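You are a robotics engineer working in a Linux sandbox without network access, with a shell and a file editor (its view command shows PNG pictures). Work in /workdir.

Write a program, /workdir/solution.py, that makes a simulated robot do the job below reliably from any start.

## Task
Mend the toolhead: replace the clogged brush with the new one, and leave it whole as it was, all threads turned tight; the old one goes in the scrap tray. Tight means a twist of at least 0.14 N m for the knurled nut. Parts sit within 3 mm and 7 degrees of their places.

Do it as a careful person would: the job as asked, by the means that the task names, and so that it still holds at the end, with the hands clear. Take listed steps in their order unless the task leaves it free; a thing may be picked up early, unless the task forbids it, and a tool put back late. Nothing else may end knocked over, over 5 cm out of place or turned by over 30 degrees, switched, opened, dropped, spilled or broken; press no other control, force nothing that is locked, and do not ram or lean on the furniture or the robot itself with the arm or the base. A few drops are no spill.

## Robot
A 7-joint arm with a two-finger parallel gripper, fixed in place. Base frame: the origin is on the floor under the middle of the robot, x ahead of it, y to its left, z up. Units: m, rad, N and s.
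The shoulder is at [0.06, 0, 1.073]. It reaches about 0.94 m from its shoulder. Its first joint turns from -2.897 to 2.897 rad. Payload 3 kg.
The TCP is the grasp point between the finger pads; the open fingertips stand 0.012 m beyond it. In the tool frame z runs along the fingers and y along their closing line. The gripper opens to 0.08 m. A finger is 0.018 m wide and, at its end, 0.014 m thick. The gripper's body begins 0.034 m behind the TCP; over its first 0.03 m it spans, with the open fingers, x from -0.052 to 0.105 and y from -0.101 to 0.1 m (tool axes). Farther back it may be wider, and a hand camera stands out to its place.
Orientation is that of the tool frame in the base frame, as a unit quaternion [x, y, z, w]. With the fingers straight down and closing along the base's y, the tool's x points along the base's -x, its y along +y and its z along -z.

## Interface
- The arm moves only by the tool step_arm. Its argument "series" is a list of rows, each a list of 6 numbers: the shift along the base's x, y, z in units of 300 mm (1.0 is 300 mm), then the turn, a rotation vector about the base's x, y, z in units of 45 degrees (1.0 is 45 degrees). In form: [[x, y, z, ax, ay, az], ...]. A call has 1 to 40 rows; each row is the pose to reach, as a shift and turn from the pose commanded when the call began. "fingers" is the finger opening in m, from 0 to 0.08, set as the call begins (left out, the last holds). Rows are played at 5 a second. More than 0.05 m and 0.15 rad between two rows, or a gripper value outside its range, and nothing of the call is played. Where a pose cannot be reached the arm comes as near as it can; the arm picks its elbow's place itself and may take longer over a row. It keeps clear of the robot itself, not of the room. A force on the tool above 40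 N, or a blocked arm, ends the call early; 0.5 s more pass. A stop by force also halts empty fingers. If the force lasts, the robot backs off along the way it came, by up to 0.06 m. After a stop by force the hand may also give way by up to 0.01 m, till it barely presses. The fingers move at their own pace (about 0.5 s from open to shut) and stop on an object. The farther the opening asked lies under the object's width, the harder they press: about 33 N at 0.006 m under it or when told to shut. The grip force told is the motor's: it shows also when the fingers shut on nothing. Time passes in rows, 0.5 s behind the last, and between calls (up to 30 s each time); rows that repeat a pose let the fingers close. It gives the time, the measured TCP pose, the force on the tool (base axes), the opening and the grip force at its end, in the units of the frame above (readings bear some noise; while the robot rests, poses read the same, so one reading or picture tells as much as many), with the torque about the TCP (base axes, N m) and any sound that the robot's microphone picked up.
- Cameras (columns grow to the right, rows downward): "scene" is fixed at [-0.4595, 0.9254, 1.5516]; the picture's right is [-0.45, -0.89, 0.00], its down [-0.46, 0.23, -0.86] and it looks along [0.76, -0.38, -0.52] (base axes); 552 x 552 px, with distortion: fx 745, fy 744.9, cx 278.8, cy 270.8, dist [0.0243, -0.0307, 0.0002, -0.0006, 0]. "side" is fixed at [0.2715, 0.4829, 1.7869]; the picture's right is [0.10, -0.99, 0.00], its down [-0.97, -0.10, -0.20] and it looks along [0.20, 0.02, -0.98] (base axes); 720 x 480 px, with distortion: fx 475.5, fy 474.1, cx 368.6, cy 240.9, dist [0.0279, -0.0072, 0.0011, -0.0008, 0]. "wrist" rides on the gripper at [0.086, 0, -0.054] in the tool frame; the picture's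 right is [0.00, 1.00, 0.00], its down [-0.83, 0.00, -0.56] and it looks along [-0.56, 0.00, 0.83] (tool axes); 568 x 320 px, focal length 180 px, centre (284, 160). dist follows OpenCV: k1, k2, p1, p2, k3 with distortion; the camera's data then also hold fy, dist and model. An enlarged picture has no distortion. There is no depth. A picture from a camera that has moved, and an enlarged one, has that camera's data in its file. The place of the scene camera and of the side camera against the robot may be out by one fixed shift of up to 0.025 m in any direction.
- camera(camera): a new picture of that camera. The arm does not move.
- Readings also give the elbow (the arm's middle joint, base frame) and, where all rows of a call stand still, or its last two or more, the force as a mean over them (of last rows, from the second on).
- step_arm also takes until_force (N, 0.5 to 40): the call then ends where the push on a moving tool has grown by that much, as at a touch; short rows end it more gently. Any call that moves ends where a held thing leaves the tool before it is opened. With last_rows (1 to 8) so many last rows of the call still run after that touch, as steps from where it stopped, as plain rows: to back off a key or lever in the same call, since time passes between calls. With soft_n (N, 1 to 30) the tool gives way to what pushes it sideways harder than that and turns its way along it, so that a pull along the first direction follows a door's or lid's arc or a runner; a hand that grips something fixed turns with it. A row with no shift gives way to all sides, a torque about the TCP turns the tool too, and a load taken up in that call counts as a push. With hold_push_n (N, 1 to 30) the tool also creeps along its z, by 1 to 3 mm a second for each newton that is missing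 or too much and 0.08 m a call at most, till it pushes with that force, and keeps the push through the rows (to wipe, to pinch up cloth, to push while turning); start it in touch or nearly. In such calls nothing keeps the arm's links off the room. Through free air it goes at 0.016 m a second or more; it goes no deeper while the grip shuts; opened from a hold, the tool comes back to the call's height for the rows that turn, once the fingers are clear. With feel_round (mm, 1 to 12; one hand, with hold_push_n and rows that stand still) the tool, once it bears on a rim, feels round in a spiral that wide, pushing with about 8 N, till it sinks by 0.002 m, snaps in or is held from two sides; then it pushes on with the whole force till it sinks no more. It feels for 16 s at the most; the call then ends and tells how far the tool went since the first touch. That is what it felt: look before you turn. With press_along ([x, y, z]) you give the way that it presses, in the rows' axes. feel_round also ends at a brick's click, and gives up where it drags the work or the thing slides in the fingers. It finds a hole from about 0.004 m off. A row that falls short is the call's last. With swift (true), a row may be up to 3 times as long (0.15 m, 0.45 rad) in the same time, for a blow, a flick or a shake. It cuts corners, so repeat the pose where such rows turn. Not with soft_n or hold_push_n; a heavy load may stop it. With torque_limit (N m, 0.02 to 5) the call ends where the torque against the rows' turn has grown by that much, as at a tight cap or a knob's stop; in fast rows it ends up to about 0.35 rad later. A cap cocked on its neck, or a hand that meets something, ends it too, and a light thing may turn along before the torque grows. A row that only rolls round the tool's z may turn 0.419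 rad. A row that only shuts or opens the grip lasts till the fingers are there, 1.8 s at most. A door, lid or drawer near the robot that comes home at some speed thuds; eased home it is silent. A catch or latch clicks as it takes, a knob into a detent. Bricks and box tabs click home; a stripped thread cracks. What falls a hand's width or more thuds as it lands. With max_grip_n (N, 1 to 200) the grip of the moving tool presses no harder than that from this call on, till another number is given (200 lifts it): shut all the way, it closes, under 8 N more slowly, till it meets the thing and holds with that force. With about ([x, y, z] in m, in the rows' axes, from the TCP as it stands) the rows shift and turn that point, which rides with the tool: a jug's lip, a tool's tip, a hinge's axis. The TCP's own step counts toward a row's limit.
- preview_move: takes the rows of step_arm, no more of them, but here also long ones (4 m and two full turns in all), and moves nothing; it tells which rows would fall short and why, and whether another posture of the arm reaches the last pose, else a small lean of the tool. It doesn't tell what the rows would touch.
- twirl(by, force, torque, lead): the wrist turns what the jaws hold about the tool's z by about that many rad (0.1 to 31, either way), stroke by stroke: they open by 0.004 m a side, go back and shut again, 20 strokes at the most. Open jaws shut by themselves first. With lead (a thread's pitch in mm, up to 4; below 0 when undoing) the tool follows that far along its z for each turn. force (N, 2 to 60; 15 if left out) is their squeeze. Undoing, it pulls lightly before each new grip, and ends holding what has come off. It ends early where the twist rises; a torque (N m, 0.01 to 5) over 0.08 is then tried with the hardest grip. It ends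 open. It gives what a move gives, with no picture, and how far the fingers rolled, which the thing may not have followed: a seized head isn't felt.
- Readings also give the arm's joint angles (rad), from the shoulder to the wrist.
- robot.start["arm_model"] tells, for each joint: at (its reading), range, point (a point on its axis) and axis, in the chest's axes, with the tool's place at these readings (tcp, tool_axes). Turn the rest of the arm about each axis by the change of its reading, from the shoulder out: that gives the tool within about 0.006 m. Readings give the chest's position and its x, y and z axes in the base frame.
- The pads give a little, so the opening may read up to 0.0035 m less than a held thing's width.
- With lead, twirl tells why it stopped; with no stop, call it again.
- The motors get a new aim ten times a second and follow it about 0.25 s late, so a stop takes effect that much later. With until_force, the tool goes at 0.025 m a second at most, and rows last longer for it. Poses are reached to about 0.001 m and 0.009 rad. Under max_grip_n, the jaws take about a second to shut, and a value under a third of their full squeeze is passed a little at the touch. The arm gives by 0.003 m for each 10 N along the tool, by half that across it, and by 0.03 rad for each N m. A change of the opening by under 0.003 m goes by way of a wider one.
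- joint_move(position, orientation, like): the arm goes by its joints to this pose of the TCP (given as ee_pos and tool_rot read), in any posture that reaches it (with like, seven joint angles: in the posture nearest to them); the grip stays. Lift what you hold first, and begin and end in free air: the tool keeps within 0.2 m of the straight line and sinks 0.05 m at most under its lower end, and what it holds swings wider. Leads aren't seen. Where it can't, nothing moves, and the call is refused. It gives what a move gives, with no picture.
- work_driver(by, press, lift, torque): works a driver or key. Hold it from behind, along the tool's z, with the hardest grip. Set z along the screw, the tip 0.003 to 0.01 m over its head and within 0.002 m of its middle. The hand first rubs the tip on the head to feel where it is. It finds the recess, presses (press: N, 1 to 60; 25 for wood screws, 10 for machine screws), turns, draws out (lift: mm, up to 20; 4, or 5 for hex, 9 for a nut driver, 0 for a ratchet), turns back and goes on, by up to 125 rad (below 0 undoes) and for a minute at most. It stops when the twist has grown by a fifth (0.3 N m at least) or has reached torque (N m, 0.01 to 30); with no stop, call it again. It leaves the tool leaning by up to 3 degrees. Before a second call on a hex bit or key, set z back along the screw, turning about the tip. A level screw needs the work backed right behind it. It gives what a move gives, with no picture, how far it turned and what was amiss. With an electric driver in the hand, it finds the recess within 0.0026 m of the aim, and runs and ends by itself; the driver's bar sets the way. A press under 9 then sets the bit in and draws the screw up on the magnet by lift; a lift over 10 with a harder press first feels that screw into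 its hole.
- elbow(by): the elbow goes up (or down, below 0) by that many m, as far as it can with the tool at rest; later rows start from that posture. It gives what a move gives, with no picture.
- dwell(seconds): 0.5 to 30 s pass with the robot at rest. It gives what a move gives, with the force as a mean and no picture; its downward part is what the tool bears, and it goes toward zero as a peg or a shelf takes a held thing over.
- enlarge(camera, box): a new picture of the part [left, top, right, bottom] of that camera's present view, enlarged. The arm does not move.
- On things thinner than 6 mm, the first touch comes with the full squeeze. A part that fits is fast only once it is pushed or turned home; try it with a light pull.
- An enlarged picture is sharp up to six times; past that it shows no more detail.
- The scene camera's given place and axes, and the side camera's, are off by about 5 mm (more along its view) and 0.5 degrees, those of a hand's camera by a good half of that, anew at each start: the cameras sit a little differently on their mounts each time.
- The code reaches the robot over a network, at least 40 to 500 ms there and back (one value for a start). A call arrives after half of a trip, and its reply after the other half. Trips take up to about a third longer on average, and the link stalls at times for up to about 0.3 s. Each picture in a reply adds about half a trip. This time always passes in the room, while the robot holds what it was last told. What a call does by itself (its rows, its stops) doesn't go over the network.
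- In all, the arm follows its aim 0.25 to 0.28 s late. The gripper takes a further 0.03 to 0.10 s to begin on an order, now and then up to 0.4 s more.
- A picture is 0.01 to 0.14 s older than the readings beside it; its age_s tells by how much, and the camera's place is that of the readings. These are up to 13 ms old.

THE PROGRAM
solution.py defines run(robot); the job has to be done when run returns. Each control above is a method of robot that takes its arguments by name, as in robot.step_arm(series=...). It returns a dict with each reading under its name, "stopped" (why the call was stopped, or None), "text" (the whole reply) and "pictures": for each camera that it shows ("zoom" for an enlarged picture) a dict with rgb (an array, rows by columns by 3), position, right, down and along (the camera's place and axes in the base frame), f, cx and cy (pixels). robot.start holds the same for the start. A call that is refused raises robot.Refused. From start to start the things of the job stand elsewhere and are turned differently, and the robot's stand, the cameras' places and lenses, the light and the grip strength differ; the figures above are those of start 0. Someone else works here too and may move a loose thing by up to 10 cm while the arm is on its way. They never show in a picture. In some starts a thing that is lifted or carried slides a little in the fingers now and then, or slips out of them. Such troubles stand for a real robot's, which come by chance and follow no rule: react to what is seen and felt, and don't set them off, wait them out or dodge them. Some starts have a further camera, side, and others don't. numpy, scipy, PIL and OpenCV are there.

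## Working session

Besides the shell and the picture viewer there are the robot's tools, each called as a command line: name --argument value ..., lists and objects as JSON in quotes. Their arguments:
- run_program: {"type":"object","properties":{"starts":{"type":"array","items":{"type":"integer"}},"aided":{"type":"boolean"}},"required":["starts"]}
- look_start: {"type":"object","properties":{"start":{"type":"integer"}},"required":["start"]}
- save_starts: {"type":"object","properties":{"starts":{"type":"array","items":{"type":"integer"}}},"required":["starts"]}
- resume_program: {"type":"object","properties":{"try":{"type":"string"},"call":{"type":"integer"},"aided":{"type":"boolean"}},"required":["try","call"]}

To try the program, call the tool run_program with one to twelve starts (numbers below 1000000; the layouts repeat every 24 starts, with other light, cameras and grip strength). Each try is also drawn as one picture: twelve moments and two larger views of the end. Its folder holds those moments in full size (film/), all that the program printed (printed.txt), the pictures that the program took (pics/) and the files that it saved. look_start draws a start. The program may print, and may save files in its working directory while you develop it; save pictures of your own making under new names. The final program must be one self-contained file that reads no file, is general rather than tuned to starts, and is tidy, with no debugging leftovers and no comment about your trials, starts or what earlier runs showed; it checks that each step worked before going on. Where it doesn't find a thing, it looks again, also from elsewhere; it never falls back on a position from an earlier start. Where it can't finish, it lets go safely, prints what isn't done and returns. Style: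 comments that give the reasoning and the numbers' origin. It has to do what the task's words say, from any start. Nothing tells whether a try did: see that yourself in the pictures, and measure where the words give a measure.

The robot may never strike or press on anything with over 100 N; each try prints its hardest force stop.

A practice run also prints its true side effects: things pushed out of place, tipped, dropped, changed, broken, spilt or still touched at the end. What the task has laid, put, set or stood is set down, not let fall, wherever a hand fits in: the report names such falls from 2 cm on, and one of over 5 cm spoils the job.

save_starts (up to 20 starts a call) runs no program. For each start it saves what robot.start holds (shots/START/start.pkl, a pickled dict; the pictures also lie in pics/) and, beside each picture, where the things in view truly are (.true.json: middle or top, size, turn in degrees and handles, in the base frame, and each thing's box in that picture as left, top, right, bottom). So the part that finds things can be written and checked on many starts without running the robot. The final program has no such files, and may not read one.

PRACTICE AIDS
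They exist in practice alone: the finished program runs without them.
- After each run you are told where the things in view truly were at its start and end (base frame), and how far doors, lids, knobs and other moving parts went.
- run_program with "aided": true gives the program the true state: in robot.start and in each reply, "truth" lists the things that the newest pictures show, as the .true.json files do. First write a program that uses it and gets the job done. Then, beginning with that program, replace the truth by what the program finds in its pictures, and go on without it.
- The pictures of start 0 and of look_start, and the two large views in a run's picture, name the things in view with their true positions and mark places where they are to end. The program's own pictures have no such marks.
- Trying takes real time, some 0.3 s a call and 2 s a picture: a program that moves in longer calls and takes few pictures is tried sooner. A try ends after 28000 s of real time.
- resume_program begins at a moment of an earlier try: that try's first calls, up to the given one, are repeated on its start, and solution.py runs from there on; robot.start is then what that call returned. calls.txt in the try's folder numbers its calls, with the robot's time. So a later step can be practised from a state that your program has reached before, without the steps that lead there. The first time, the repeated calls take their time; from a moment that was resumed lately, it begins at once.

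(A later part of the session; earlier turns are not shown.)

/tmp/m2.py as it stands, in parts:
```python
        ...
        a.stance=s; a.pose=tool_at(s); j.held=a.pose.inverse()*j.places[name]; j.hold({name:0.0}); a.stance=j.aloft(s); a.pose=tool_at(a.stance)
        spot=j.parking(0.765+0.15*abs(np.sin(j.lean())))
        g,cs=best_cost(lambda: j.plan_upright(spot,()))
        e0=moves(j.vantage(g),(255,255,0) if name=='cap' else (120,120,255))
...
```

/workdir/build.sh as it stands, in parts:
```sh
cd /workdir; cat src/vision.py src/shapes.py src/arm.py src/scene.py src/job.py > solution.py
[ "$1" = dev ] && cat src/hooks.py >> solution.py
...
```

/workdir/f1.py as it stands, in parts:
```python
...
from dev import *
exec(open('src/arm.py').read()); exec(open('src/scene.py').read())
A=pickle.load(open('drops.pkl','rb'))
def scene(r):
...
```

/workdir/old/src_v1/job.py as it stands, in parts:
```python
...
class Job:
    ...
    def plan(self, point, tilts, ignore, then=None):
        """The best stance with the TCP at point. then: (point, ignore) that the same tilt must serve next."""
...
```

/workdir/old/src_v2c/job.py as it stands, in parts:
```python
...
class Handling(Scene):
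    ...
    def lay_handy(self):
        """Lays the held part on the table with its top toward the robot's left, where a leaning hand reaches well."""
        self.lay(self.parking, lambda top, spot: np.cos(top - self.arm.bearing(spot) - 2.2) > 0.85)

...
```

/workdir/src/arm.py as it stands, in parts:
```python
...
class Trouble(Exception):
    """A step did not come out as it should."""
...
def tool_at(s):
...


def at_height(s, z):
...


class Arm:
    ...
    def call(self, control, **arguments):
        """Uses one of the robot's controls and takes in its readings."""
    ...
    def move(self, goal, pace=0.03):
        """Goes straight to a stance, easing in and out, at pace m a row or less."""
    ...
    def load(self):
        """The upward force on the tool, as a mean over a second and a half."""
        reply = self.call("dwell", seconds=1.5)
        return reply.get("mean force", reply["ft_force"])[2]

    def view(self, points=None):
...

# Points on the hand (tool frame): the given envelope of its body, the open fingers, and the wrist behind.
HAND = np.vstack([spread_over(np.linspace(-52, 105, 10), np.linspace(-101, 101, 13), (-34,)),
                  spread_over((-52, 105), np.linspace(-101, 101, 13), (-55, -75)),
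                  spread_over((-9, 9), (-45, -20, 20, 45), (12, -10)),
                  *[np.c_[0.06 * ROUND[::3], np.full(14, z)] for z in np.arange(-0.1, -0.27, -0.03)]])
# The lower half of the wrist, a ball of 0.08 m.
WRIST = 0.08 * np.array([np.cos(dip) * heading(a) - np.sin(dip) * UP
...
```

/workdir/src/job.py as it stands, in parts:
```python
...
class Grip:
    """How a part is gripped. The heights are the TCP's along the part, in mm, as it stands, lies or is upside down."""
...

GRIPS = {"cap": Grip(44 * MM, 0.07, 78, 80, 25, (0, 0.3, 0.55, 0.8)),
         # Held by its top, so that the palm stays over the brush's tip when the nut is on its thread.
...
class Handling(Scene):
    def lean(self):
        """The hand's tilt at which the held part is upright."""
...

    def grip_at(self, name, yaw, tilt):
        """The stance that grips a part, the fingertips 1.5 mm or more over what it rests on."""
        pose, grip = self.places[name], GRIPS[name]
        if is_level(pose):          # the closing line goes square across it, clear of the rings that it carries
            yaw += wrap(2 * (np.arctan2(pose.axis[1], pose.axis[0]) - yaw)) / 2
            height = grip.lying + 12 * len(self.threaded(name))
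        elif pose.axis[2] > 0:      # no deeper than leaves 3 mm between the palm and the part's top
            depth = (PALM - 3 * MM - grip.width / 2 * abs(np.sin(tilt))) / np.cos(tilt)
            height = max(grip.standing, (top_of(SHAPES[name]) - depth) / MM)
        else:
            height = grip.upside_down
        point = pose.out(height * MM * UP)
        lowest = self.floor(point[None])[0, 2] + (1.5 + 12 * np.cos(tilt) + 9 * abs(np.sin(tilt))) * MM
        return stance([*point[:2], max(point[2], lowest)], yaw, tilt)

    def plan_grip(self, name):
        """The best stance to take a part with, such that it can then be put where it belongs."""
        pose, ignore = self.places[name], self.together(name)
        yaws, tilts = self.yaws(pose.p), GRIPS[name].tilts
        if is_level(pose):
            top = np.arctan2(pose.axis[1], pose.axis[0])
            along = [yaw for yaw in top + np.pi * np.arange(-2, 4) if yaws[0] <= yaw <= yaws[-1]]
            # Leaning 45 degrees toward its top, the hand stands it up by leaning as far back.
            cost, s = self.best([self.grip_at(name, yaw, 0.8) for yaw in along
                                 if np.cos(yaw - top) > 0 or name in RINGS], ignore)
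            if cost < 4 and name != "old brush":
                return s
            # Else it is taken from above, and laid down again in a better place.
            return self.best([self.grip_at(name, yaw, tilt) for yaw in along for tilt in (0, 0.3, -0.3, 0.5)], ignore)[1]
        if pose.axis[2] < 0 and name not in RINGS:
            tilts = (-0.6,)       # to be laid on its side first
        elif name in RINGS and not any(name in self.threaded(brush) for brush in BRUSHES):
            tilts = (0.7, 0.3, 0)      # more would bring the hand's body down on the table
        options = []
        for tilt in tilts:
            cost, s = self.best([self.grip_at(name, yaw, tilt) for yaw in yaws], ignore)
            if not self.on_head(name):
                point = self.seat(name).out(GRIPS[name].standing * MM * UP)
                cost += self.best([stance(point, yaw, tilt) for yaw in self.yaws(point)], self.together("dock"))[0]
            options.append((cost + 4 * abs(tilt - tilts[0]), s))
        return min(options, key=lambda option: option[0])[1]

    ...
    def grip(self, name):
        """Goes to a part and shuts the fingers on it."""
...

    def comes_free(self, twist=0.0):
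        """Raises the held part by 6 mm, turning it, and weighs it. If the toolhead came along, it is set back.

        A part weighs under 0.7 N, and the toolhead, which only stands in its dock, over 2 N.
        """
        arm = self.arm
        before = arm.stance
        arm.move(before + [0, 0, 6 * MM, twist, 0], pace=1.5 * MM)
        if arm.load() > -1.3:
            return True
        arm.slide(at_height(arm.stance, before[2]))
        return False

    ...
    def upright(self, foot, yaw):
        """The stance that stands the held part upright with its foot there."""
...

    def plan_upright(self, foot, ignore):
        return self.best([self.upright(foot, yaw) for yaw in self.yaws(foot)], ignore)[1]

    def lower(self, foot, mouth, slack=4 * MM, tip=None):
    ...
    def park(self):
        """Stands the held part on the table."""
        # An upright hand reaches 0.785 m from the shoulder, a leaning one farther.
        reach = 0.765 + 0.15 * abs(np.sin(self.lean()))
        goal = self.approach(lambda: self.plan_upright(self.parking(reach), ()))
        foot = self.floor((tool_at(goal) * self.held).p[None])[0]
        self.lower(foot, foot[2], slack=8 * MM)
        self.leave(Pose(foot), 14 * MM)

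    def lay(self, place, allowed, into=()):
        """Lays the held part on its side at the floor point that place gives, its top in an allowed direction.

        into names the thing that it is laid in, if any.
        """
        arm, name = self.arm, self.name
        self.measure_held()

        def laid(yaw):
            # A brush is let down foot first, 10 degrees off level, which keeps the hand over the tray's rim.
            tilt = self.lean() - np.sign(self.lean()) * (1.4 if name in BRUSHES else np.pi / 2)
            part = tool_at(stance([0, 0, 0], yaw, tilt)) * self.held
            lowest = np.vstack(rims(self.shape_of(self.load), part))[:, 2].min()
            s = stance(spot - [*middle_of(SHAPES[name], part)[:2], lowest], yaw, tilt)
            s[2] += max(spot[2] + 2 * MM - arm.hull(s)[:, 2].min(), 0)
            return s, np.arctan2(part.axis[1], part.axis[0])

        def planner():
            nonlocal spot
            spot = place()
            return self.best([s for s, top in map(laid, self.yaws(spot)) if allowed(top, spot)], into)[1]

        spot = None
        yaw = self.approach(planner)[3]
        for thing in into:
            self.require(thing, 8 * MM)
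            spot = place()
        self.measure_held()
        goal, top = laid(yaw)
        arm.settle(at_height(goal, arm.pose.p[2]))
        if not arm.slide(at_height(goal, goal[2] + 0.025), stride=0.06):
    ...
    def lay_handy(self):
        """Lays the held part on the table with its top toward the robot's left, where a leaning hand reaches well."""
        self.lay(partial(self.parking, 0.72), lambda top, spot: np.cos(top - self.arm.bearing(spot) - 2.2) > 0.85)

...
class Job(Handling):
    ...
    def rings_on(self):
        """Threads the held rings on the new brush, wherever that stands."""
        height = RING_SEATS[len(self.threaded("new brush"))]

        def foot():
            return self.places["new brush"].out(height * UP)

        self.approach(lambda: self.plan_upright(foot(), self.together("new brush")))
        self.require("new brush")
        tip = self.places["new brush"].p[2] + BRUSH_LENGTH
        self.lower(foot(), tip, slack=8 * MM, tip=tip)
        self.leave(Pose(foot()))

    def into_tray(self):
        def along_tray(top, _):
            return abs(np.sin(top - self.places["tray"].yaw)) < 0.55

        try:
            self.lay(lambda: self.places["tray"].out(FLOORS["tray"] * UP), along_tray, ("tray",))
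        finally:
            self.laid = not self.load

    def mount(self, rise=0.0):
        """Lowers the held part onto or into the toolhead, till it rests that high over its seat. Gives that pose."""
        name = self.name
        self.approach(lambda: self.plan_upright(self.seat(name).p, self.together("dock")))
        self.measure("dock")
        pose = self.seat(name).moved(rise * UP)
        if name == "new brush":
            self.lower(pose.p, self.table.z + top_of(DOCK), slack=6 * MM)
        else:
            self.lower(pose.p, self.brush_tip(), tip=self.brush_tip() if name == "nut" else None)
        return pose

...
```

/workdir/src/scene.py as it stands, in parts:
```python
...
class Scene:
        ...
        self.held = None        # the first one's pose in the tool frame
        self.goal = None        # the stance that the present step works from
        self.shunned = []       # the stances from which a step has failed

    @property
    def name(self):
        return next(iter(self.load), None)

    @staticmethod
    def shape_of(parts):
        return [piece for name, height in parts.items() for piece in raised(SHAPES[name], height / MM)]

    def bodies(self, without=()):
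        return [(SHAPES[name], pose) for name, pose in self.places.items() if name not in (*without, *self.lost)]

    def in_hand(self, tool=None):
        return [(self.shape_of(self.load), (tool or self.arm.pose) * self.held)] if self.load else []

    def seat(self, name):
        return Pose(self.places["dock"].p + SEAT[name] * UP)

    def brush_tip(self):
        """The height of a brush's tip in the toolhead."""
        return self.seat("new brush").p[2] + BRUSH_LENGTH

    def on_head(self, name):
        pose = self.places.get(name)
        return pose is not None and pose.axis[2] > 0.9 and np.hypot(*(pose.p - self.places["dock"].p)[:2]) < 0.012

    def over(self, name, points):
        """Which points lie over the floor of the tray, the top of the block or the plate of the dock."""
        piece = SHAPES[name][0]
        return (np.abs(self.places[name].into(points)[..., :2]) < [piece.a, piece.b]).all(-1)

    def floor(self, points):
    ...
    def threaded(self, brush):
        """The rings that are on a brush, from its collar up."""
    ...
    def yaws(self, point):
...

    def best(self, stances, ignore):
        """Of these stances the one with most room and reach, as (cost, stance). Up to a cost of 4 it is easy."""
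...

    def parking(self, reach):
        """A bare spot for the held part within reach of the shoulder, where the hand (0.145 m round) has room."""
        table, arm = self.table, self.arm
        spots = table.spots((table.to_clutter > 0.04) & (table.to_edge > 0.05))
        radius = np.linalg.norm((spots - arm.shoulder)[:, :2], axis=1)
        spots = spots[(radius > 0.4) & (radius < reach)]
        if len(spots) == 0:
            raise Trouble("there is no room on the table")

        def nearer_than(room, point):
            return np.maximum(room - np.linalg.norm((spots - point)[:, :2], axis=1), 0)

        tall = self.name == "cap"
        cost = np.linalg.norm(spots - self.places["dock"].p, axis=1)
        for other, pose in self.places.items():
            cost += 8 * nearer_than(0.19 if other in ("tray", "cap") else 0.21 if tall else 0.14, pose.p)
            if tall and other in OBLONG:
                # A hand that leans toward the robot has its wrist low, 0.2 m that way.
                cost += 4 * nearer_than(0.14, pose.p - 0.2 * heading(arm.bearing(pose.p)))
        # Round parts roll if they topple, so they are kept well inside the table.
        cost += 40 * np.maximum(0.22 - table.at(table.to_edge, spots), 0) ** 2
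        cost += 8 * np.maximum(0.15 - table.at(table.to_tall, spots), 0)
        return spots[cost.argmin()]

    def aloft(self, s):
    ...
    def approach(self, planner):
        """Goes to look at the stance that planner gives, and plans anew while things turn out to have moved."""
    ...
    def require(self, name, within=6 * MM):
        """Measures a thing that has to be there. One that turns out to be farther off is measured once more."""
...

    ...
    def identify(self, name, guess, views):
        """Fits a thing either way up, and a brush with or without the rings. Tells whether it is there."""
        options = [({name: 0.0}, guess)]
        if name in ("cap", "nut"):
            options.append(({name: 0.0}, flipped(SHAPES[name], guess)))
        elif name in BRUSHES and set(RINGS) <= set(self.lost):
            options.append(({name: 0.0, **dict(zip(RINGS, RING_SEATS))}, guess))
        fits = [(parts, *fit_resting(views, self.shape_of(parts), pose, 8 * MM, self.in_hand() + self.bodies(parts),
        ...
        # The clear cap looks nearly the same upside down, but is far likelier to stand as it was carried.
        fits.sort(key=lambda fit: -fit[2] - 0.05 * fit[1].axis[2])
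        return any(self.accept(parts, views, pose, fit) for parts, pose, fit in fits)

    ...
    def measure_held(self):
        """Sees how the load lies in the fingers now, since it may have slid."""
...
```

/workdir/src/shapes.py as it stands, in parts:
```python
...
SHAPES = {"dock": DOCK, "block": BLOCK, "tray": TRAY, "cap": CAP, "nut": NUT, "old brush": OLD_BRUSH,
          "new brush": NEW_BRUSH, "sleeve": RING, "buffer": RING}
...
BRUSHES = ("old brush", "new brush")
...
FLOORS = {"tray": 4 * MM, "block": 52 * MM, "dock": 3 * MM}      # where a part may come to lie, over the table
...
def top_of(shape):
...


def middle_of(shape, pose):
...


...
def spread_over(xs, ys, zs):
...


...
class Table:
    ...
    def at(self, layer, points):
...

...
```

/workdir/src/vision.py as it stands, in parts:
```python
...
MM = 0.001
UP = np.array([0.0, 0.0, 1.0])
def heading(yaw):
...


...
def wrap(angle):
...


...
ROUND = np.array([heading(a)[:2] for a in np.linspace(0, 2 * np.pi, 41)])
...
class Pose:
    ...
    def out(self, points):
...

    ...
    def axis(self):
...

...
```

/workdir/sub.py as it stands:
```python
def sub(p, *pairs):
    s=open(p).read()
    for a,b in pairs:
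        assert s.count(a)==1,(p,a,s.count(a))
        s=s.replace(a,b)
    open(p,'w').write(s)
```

View /tmp/v/a.png

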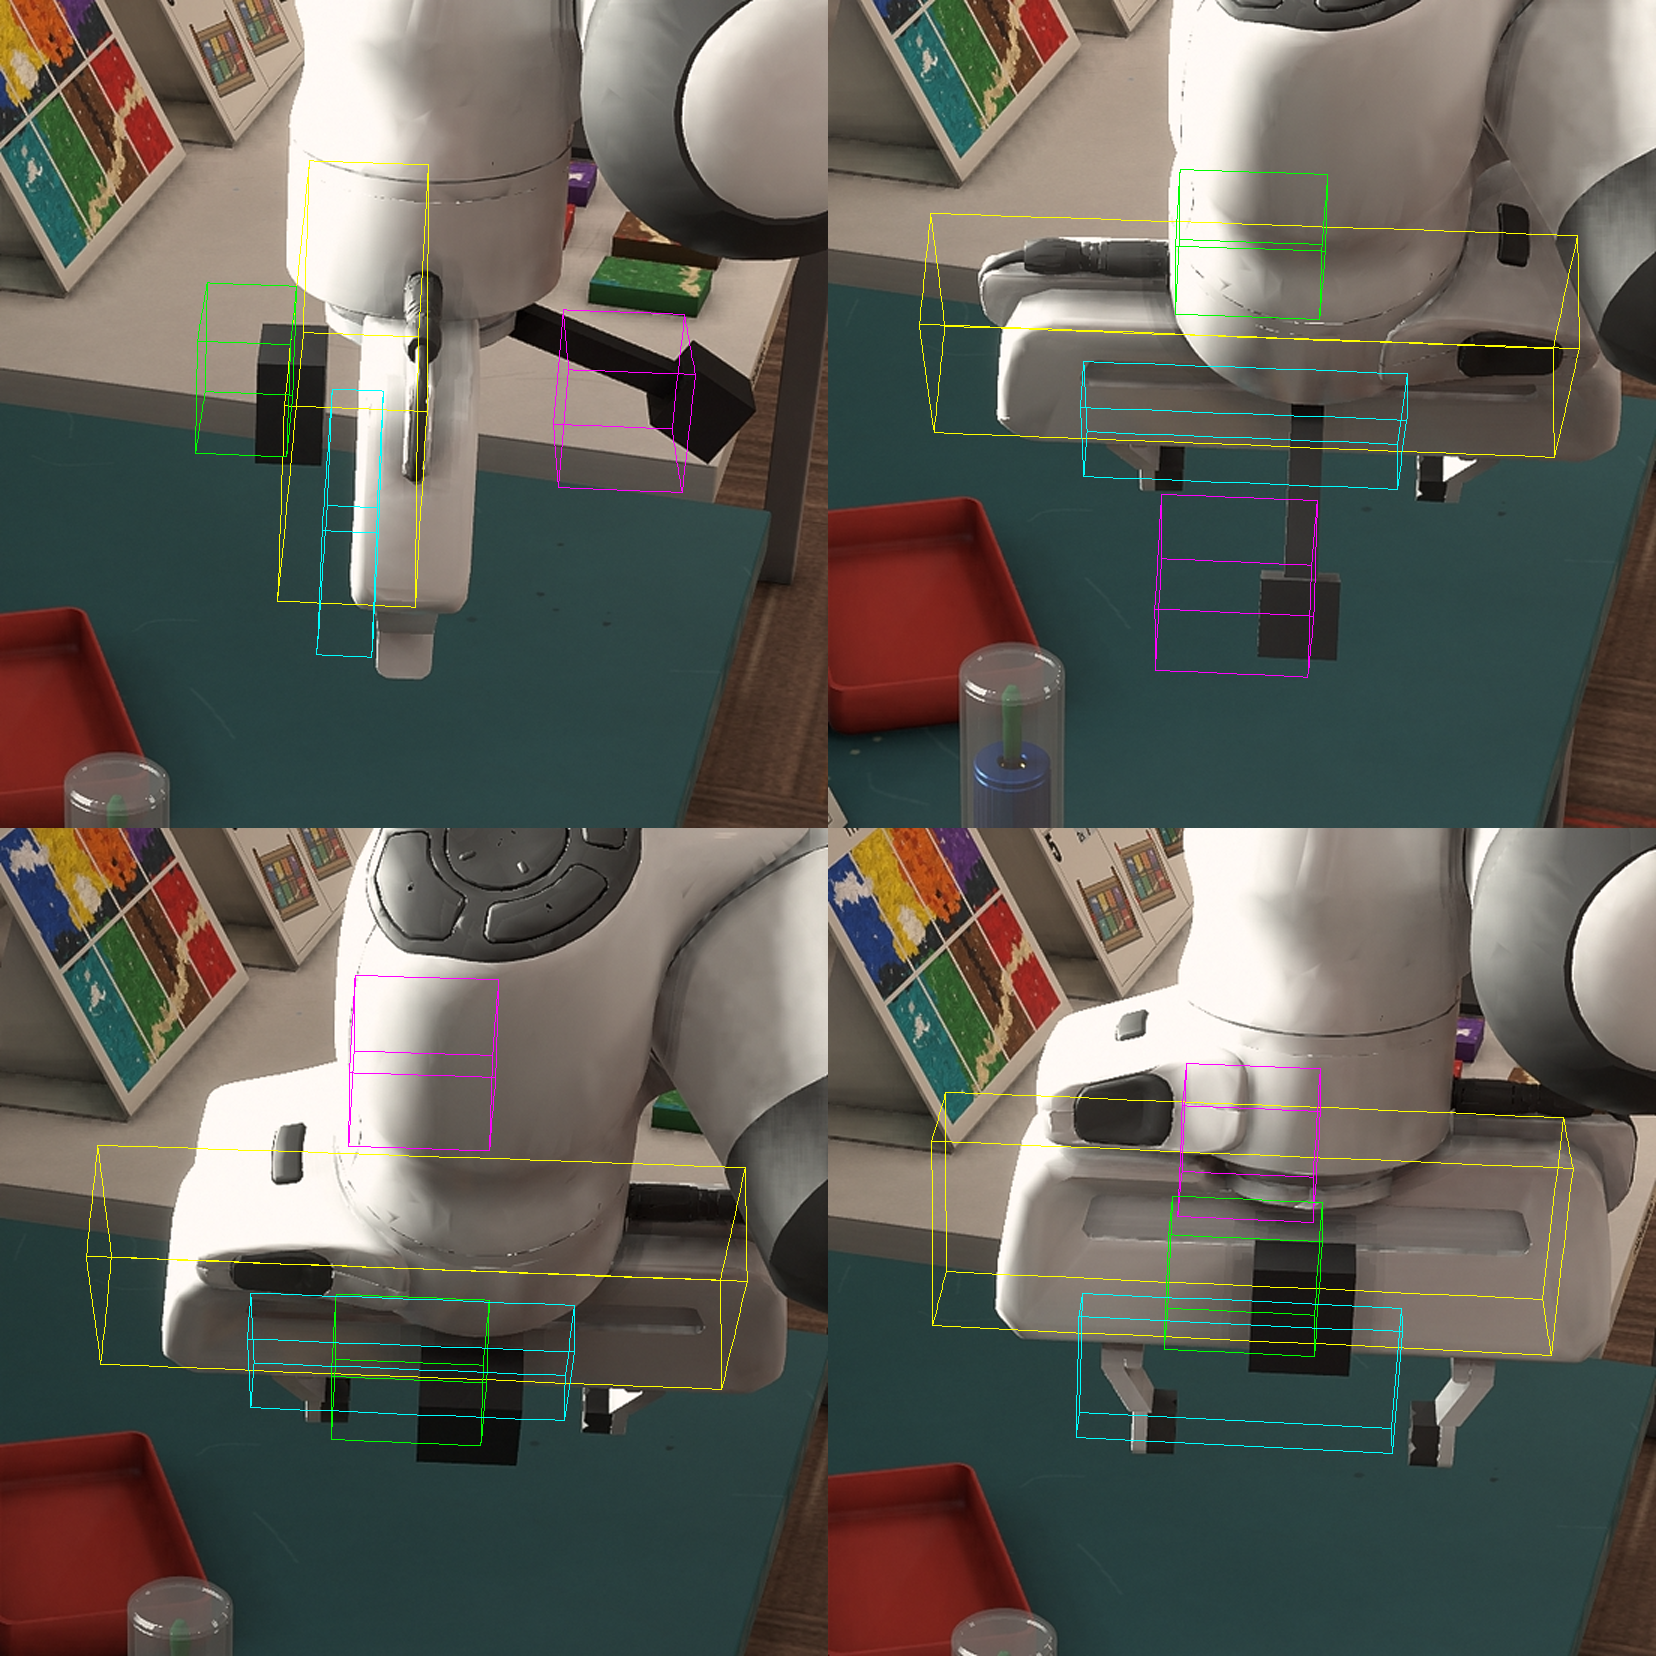

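```bash
cd /workdir && python - <<'E'
from sub import sub
sub('src/arm.py',
('''# Points on the hand (tool frame): the given envelope of its body, the open fingers, and the wrist behind.
HAND = np.vstack([spread_over(np.linspace(-52, 105, 10), np.linspace(-101, 101, 13), (-34,)),
                  spread_over((-52, 105), np.linspace(-101, 101, 13), (-55, -75)),
                  spread_over((-9, 9), (-45, -20, 20, 45), (12, -10)),
                  *[np.c_[0.06 * ROUND[::3], np.full(14, z)] for z in np.arange(-0.1, -0.27, -0.03)]])
''','''# Points on the hand (tool frame, mm), which fills only a cross of its given envelope.
HAND = np.vstack([spread_over((-20, 0, 20), np.linspace(-102, 102, 15), (-34, -65, -95)),      # its body
                  spread_over((35, 55, 75, 95, 113), (-15, 0, 15), (-42, -75)),                # the camera
                  spread_over((-36, -52), (-18, 0, 18), (-45, -80)),                           # the box opposite
                  spread_over((-9, 9), (-48, -32, -16, 16, 32, 48), (12, -10)),                # the fingers
                  spread_over((-84, -60, -40), (-84, -60, -40), (-115, -150)),                 # the guide handle
                  *[np.c_[0.06 * ROUND[::3], np.full(14, z)] for z in np.arange(-0.1, -0.27, -0.03)]])
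'''),
('''        """The upward force on the tool, as a mean over a second and a half."""
        reply = self.call("dwell", seconds=1.5)
        return reply.get("mean force", reply["ft_force"])[2]
''','''        """The size of the force on the tool, as a mean over a second and a half."""
        reply = self.call("dwell", seconds=1.5)
        return np.linalg.norm(reply.get("mean force", reply["ft_force"]))
'''))
sub('src/scene.py',
('''    def parking(self, reach):
        """A bare spot for the held part within reach of the shoulder, where the hand (0.145 m round) has room."""
        table, arm = self.table, self.arm
        spots = table.spots((table.to_clutter > 0.04) & (table.to_edge > 0.05))
        radius = np.linalg.norm((spots - arm.shoulder)[:, :2], axis=1)
        spots = spots[(radius > 0.4) & (radius < reach)]
        if len(spots) == 0:
            raise Trouble("there is no room on the table")
''','''    @staticmethod
    def first_easy(plans):
        """Of these (cost, stance), the first stance that is easy, or else the easiest."""
        tried = [(np.inf, None)]
        for cost, s in plans:
            if cost < 2:
                return s
            tried.append((cost, s))
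        return min(tried, key=lambda plan: plan[0])[1]

    def parking(self):
        """Bare spots for the held part where the hand (0.12 m round) has room, the best first.

        There is one for each 3 cm of distance from the shoulder, so that some are in reach however the hand leans.
        """
        table, arm = self.table, self.arm
        spots = table.spots((table.to_clutter > 0.04) & (table.to_edge > 0.05))
        radius = np.linalg.norm((spots - arm.shoulder)[:, :2], axis=1)
'''),
('''        # Round parts roll if they topple, so they are kept well inside the table.
        cost += 40 * np.maximum(0.22 - table.at(table.to_edge, spots), 0) ** 2
        cost += 8 * np.maximum(0.15 - table.at(table.to_tall, spots), 0)
        return spots[cost.argmin()]
''','''        # Round parts roll if they topple, so they are kept away from the table's edge and from the end of reach.
        for room in (table.at(table.to_edge, spots), 0.92 - radius):
            cost += 40 * np.maximum(0.22 - room, 0) ** 2
        cost += 8 * np.maximum(0.15 - table.at(table.to_tall, spots), 0)
        ranked = [k for k in cost.argsort() if 0.42 < radius[k] < 0.81]
        firsts = np.unique(radius[ranked] // 0.03, return_index=True)[1]
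        return spots[ranked][np.sort(firsts)]
'''),
('''        if name in ("cap", "nut"):
            options.append''','''        if name in ("cap", "nut") and np.hypot(*(guess.p - self.places["dock"].p)[:2]) > 0.012:
            options.append'''),
('''        """Fits a thing either way up, and a brush with or without the rings. Tells whether it is there."""''',
 '''        """Fits a loose part either way up, and a brush with or without the rings. Tells whether it is there."""'''),
('''        fits.sort(key=lambda fit: -fit[2] - 0.05 * fit[1].axis[2])''','''        fits.sort(key=lambda fit: -fit[2] - (0.1 if name == "cap" else 0.05) * fit[1].axis[2])'''))
sub('src/job.py',
('Grip(44 * MM, 0.07, 78, 80, 25,','Grip(44 * MM, 0.07, 78, 86, 25,'),
('''            yaw += wrap(2 * (np.arctan2(pose.axis[1], pose.axis[0]) - yaw)) / 2
            height = grip.lying + 12 * len(self.threaded(name))
''','''            yaw += wrap(2 * (np.arctan2(pose.axis[1], pose.axis[0]) - yaw)) / 2
            height = grip.lying + 12 * len(self.threaded(name))
            if name not in BRUSHES and heading(yaw) @ pose.axis < 0:      # near the end that the hand leans to
                height = top_of(SHAPES[name]) / MM - height
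'''),
('''            return self.best([self.grip_at(name, yaw, tilt) for yaw in along for tilt in (0, 0.3, -0.3, 0.5)], ignore)[1]
''','''            return self.first_easy(self.best([self.grip_at(name, yaw, tilt) for yaw in along], ignore)
                                   for tilt in (0, 0.25, -0.25, 0.5, 0.8))
'''),
('''        """Raises the held part by 6 mm, turning it, and weighs it. If the toolhead came along, it is set back.
''','''        """Raises the held part by 1 cm, turning it, and weighs it. If the toolhead came along, it is set back.
'''),
('''        if arm.load() > -1.3:
''','''        # The last way is straight up, so that rubbing in the dock adds to the weight instead of hiding it.
        arm.move(at_height(arm.stance, before[2] + 10 * MM), pace=3 * MM)
        if arm.load() < 1.3:
'''),
('''    def plan_upright(self, foot, ignore):
        return self.best([self.upright(foot, yaw) for yaw in self.yaws(foot)], ignore)[1]
''','''    def plan_upright(self, feet, ignore=()):
        """A stance that stands the held part on one of these points, the first if that is easy."""
        return self.first_easy(self.best([self.upright(foot, yaw) for yaw in self.yaws(foot)], ignore) for foot in feet)
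'''),
('''        # An upright hand reaches 0.785 m from the shoulder, a leaning one farther.
        reach = 0.765 + 0.15 * abs(np.sin(self.lean()))
        goal = self.approach(lambda: self.plan_upright(self.parking(reach), ()))
''','''        goal = self.approach(lambda: self.plan_upright(self.parking()))
'''),
('self.plan_upright(foot(), self','self.plan_upright([foot()], self'),
('self.plan_upright(self.seat(name).p, self','self.plan_upright([self.seat(name).p], self'),
('''    def lay(self, place, allowed, into=()):
        """Lays the held part on its side at the floor point that place gives, its top in an allowed direction.
''','''    def lay(self, spots, allowed, into=()):
        """Lays the held part on its side at one of the floor points that spots gives, its top in an allowed direction.
'''),
('''        def laid(yaw):
''','''        def laid(spot, yaw):
'''),
('''        def planner():
            nonlocal spot
            spot = place()
            return self.best([s for s, top in map(laid, self.yaws(spot)) if allowed(top, spot)], into)[1]

        spot = None
        yaw = self.approach(planner)[3]
        for thing in into:
            self.require(thing, 8 * MM)
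            spot = place()
        self.measure_held()
        goal, top = laid(yaw)
''','''        def plan(spot):
            ways = [laid(spot, yaw) for yaw in self.yaws(spot)]
            return self.best([s for s, top in ways if allowed(top, spot)], into)

        goal = self.approach(lambda: self.first_easy(map(plan, spots())))
        for thing in into:
            self.require(thing, 8 * MM)
        middle = middle_of(SHAPES[name], tool_at(goal) * self.held)
        spot = min(spots(), key=lambda point: np.linalg.norm(point - middle))
        self.measure_held()
        goal, top = laid(spot, goal[3])
'''),
('self.lay(partial(self.parking, 0.72), lambda','self.lay(self.parking, lambda'),
('self.lay(lambda: self.places["tray"].out(FLOORS["tray"] * UP), along_tray','self.lay(lambda: [self.places["tray"].out(FLOORS["tray"] * UP)], along_tray'))
E
sed -i 's/spot=j.parking(0.765+0.15\*abs(np.sin(j.lean())))/g=j.plan_upright(j.parking()); spot=j.floor((tool_at(g)*j.held).p[None])[0]/; s/j.plan_upright(spot,())/j.plan_upright([spot])/' /tmp/m2.py; python /tmp/m2.py
```

```text
start24 dock edge 0.21 cap tilt 0.0 r 0.73 edge 0.22/0.21 cost 0.0 | nut tilt 0.0 r 0.62 edge 0.18/0.18 cost 0.0 | buf 1.0 | old 0.1 | new 0.0 | nut 0.0 | cap 0.0
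start27 dock edge 0.21 cap tilt 0.0 r 0.71 edge 0.20/0.20 cost 0.0 | nut tilt 0.0 r 0.71 edge 0.28/0.21 cost 0.0 | buf 0.0 | old 0.0 | new 0.0 | nut 0.0 | cap 0.0
start28 dock edge 0.22 cap tilt 0.3 r 0.77 edge 0.12/0.10 cost 0.0 | nut tilt 0.0 r 0.68 edge 0.12/0.12 cost 0.0 | buf 1.0 | old 0.1 | new 0.0 | nut 0.0 | cap 0.0
start29 dock edge 0.21 cap tilt 0.0 r 0.77 edge 0.14/0.14 cost 0.5 | nut tilt 0.0 r 0.73 edge 0.17/0.17 cost 0.0 | buf 0.0 | old 0.1 | new 0.0 | nut 0.0 | cap 0.0
start30 dock edge 0.21 cap tilt 0.3 r 0.78 edge 0.16/0.13 cost 0.0 | nut tilt 0.0 r 0.65 edge 0.07/0.07 cost 0.0 | buf 0.0 | old 0.1 | new 0.0 | nut 0.0 | cap 0.0
start31 dock edge 0.21 cap tilt 0.0 r 0.74 edge 0.16/0.16 cost 0.0 | nut tilt 0.0 r 0.64 edge 0.12/0.12 cost 0.0 | buf 0.0 | old 0.1 | new 0.0 | nut 0.0 | cap 0.0
start32 dock edge 0.21 cap tilt 0.0 r 0.71 edge 0.18/0.18 cost 0.0 | nut tilt 0.0 r 0.69 edge 0.25/0.21 cost 0.0 | buf 0.0 | old 0.0 | new 0.0 | nut 0.0 | cap 0.0
start33 dock edge 0.21 cap tilt 0.0 r 0.74 edge 0.18/0.18 cost 0.0 | nut tilt 0.0 r 0.63 edge 0.19/0.19 cost 0.0 | buf 0.0 | old 0.1 | new 0.0 | nut 0.0 | cap 0.0
start34 dock edge 0.21 cap tilt 0.0 r 0.71 edge 0.21/0.21 cost 0.0 | nut tilt 0.0 r 0.52 edge 0.14/0.14 cost 0.0 | buf 0.1 | old 0.0 | new 0.0 | nut 0.0 | cap 0.0
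start35 dock edge 0.21 cap tilt 0.0 r 0.77 edge 0.15/0.15 cost 0.5 | nut tilt 0.0 r 0.71 edge 0.18/0.18 cost 0.0 | buf 0.2 | old 0.0 | new 0.0 | nut 0.0 | cap 0.0
start49 dock edge 0.21 cap tilt 0.0 r 0.75 edge 0.15/0.15 cost 0.0 | nut tilt 0.0 r 0.66 edge 0.14/0.14 cost 0.0 | buf 0.0 | old 0.1 | new 0.0 | nut 0.0 | cap 0.0
start50 dock edge 0.21 cap tilt 0.0 r 0.70 edge 0.22/0.21 cost 0.0 | nut tilt 0.0 r 0.63 edge 0.17/0.17 cost 0.0 | buf 0.0 | old 0.0 | new 0.0 | nut 0.0 | cap 0.0
```

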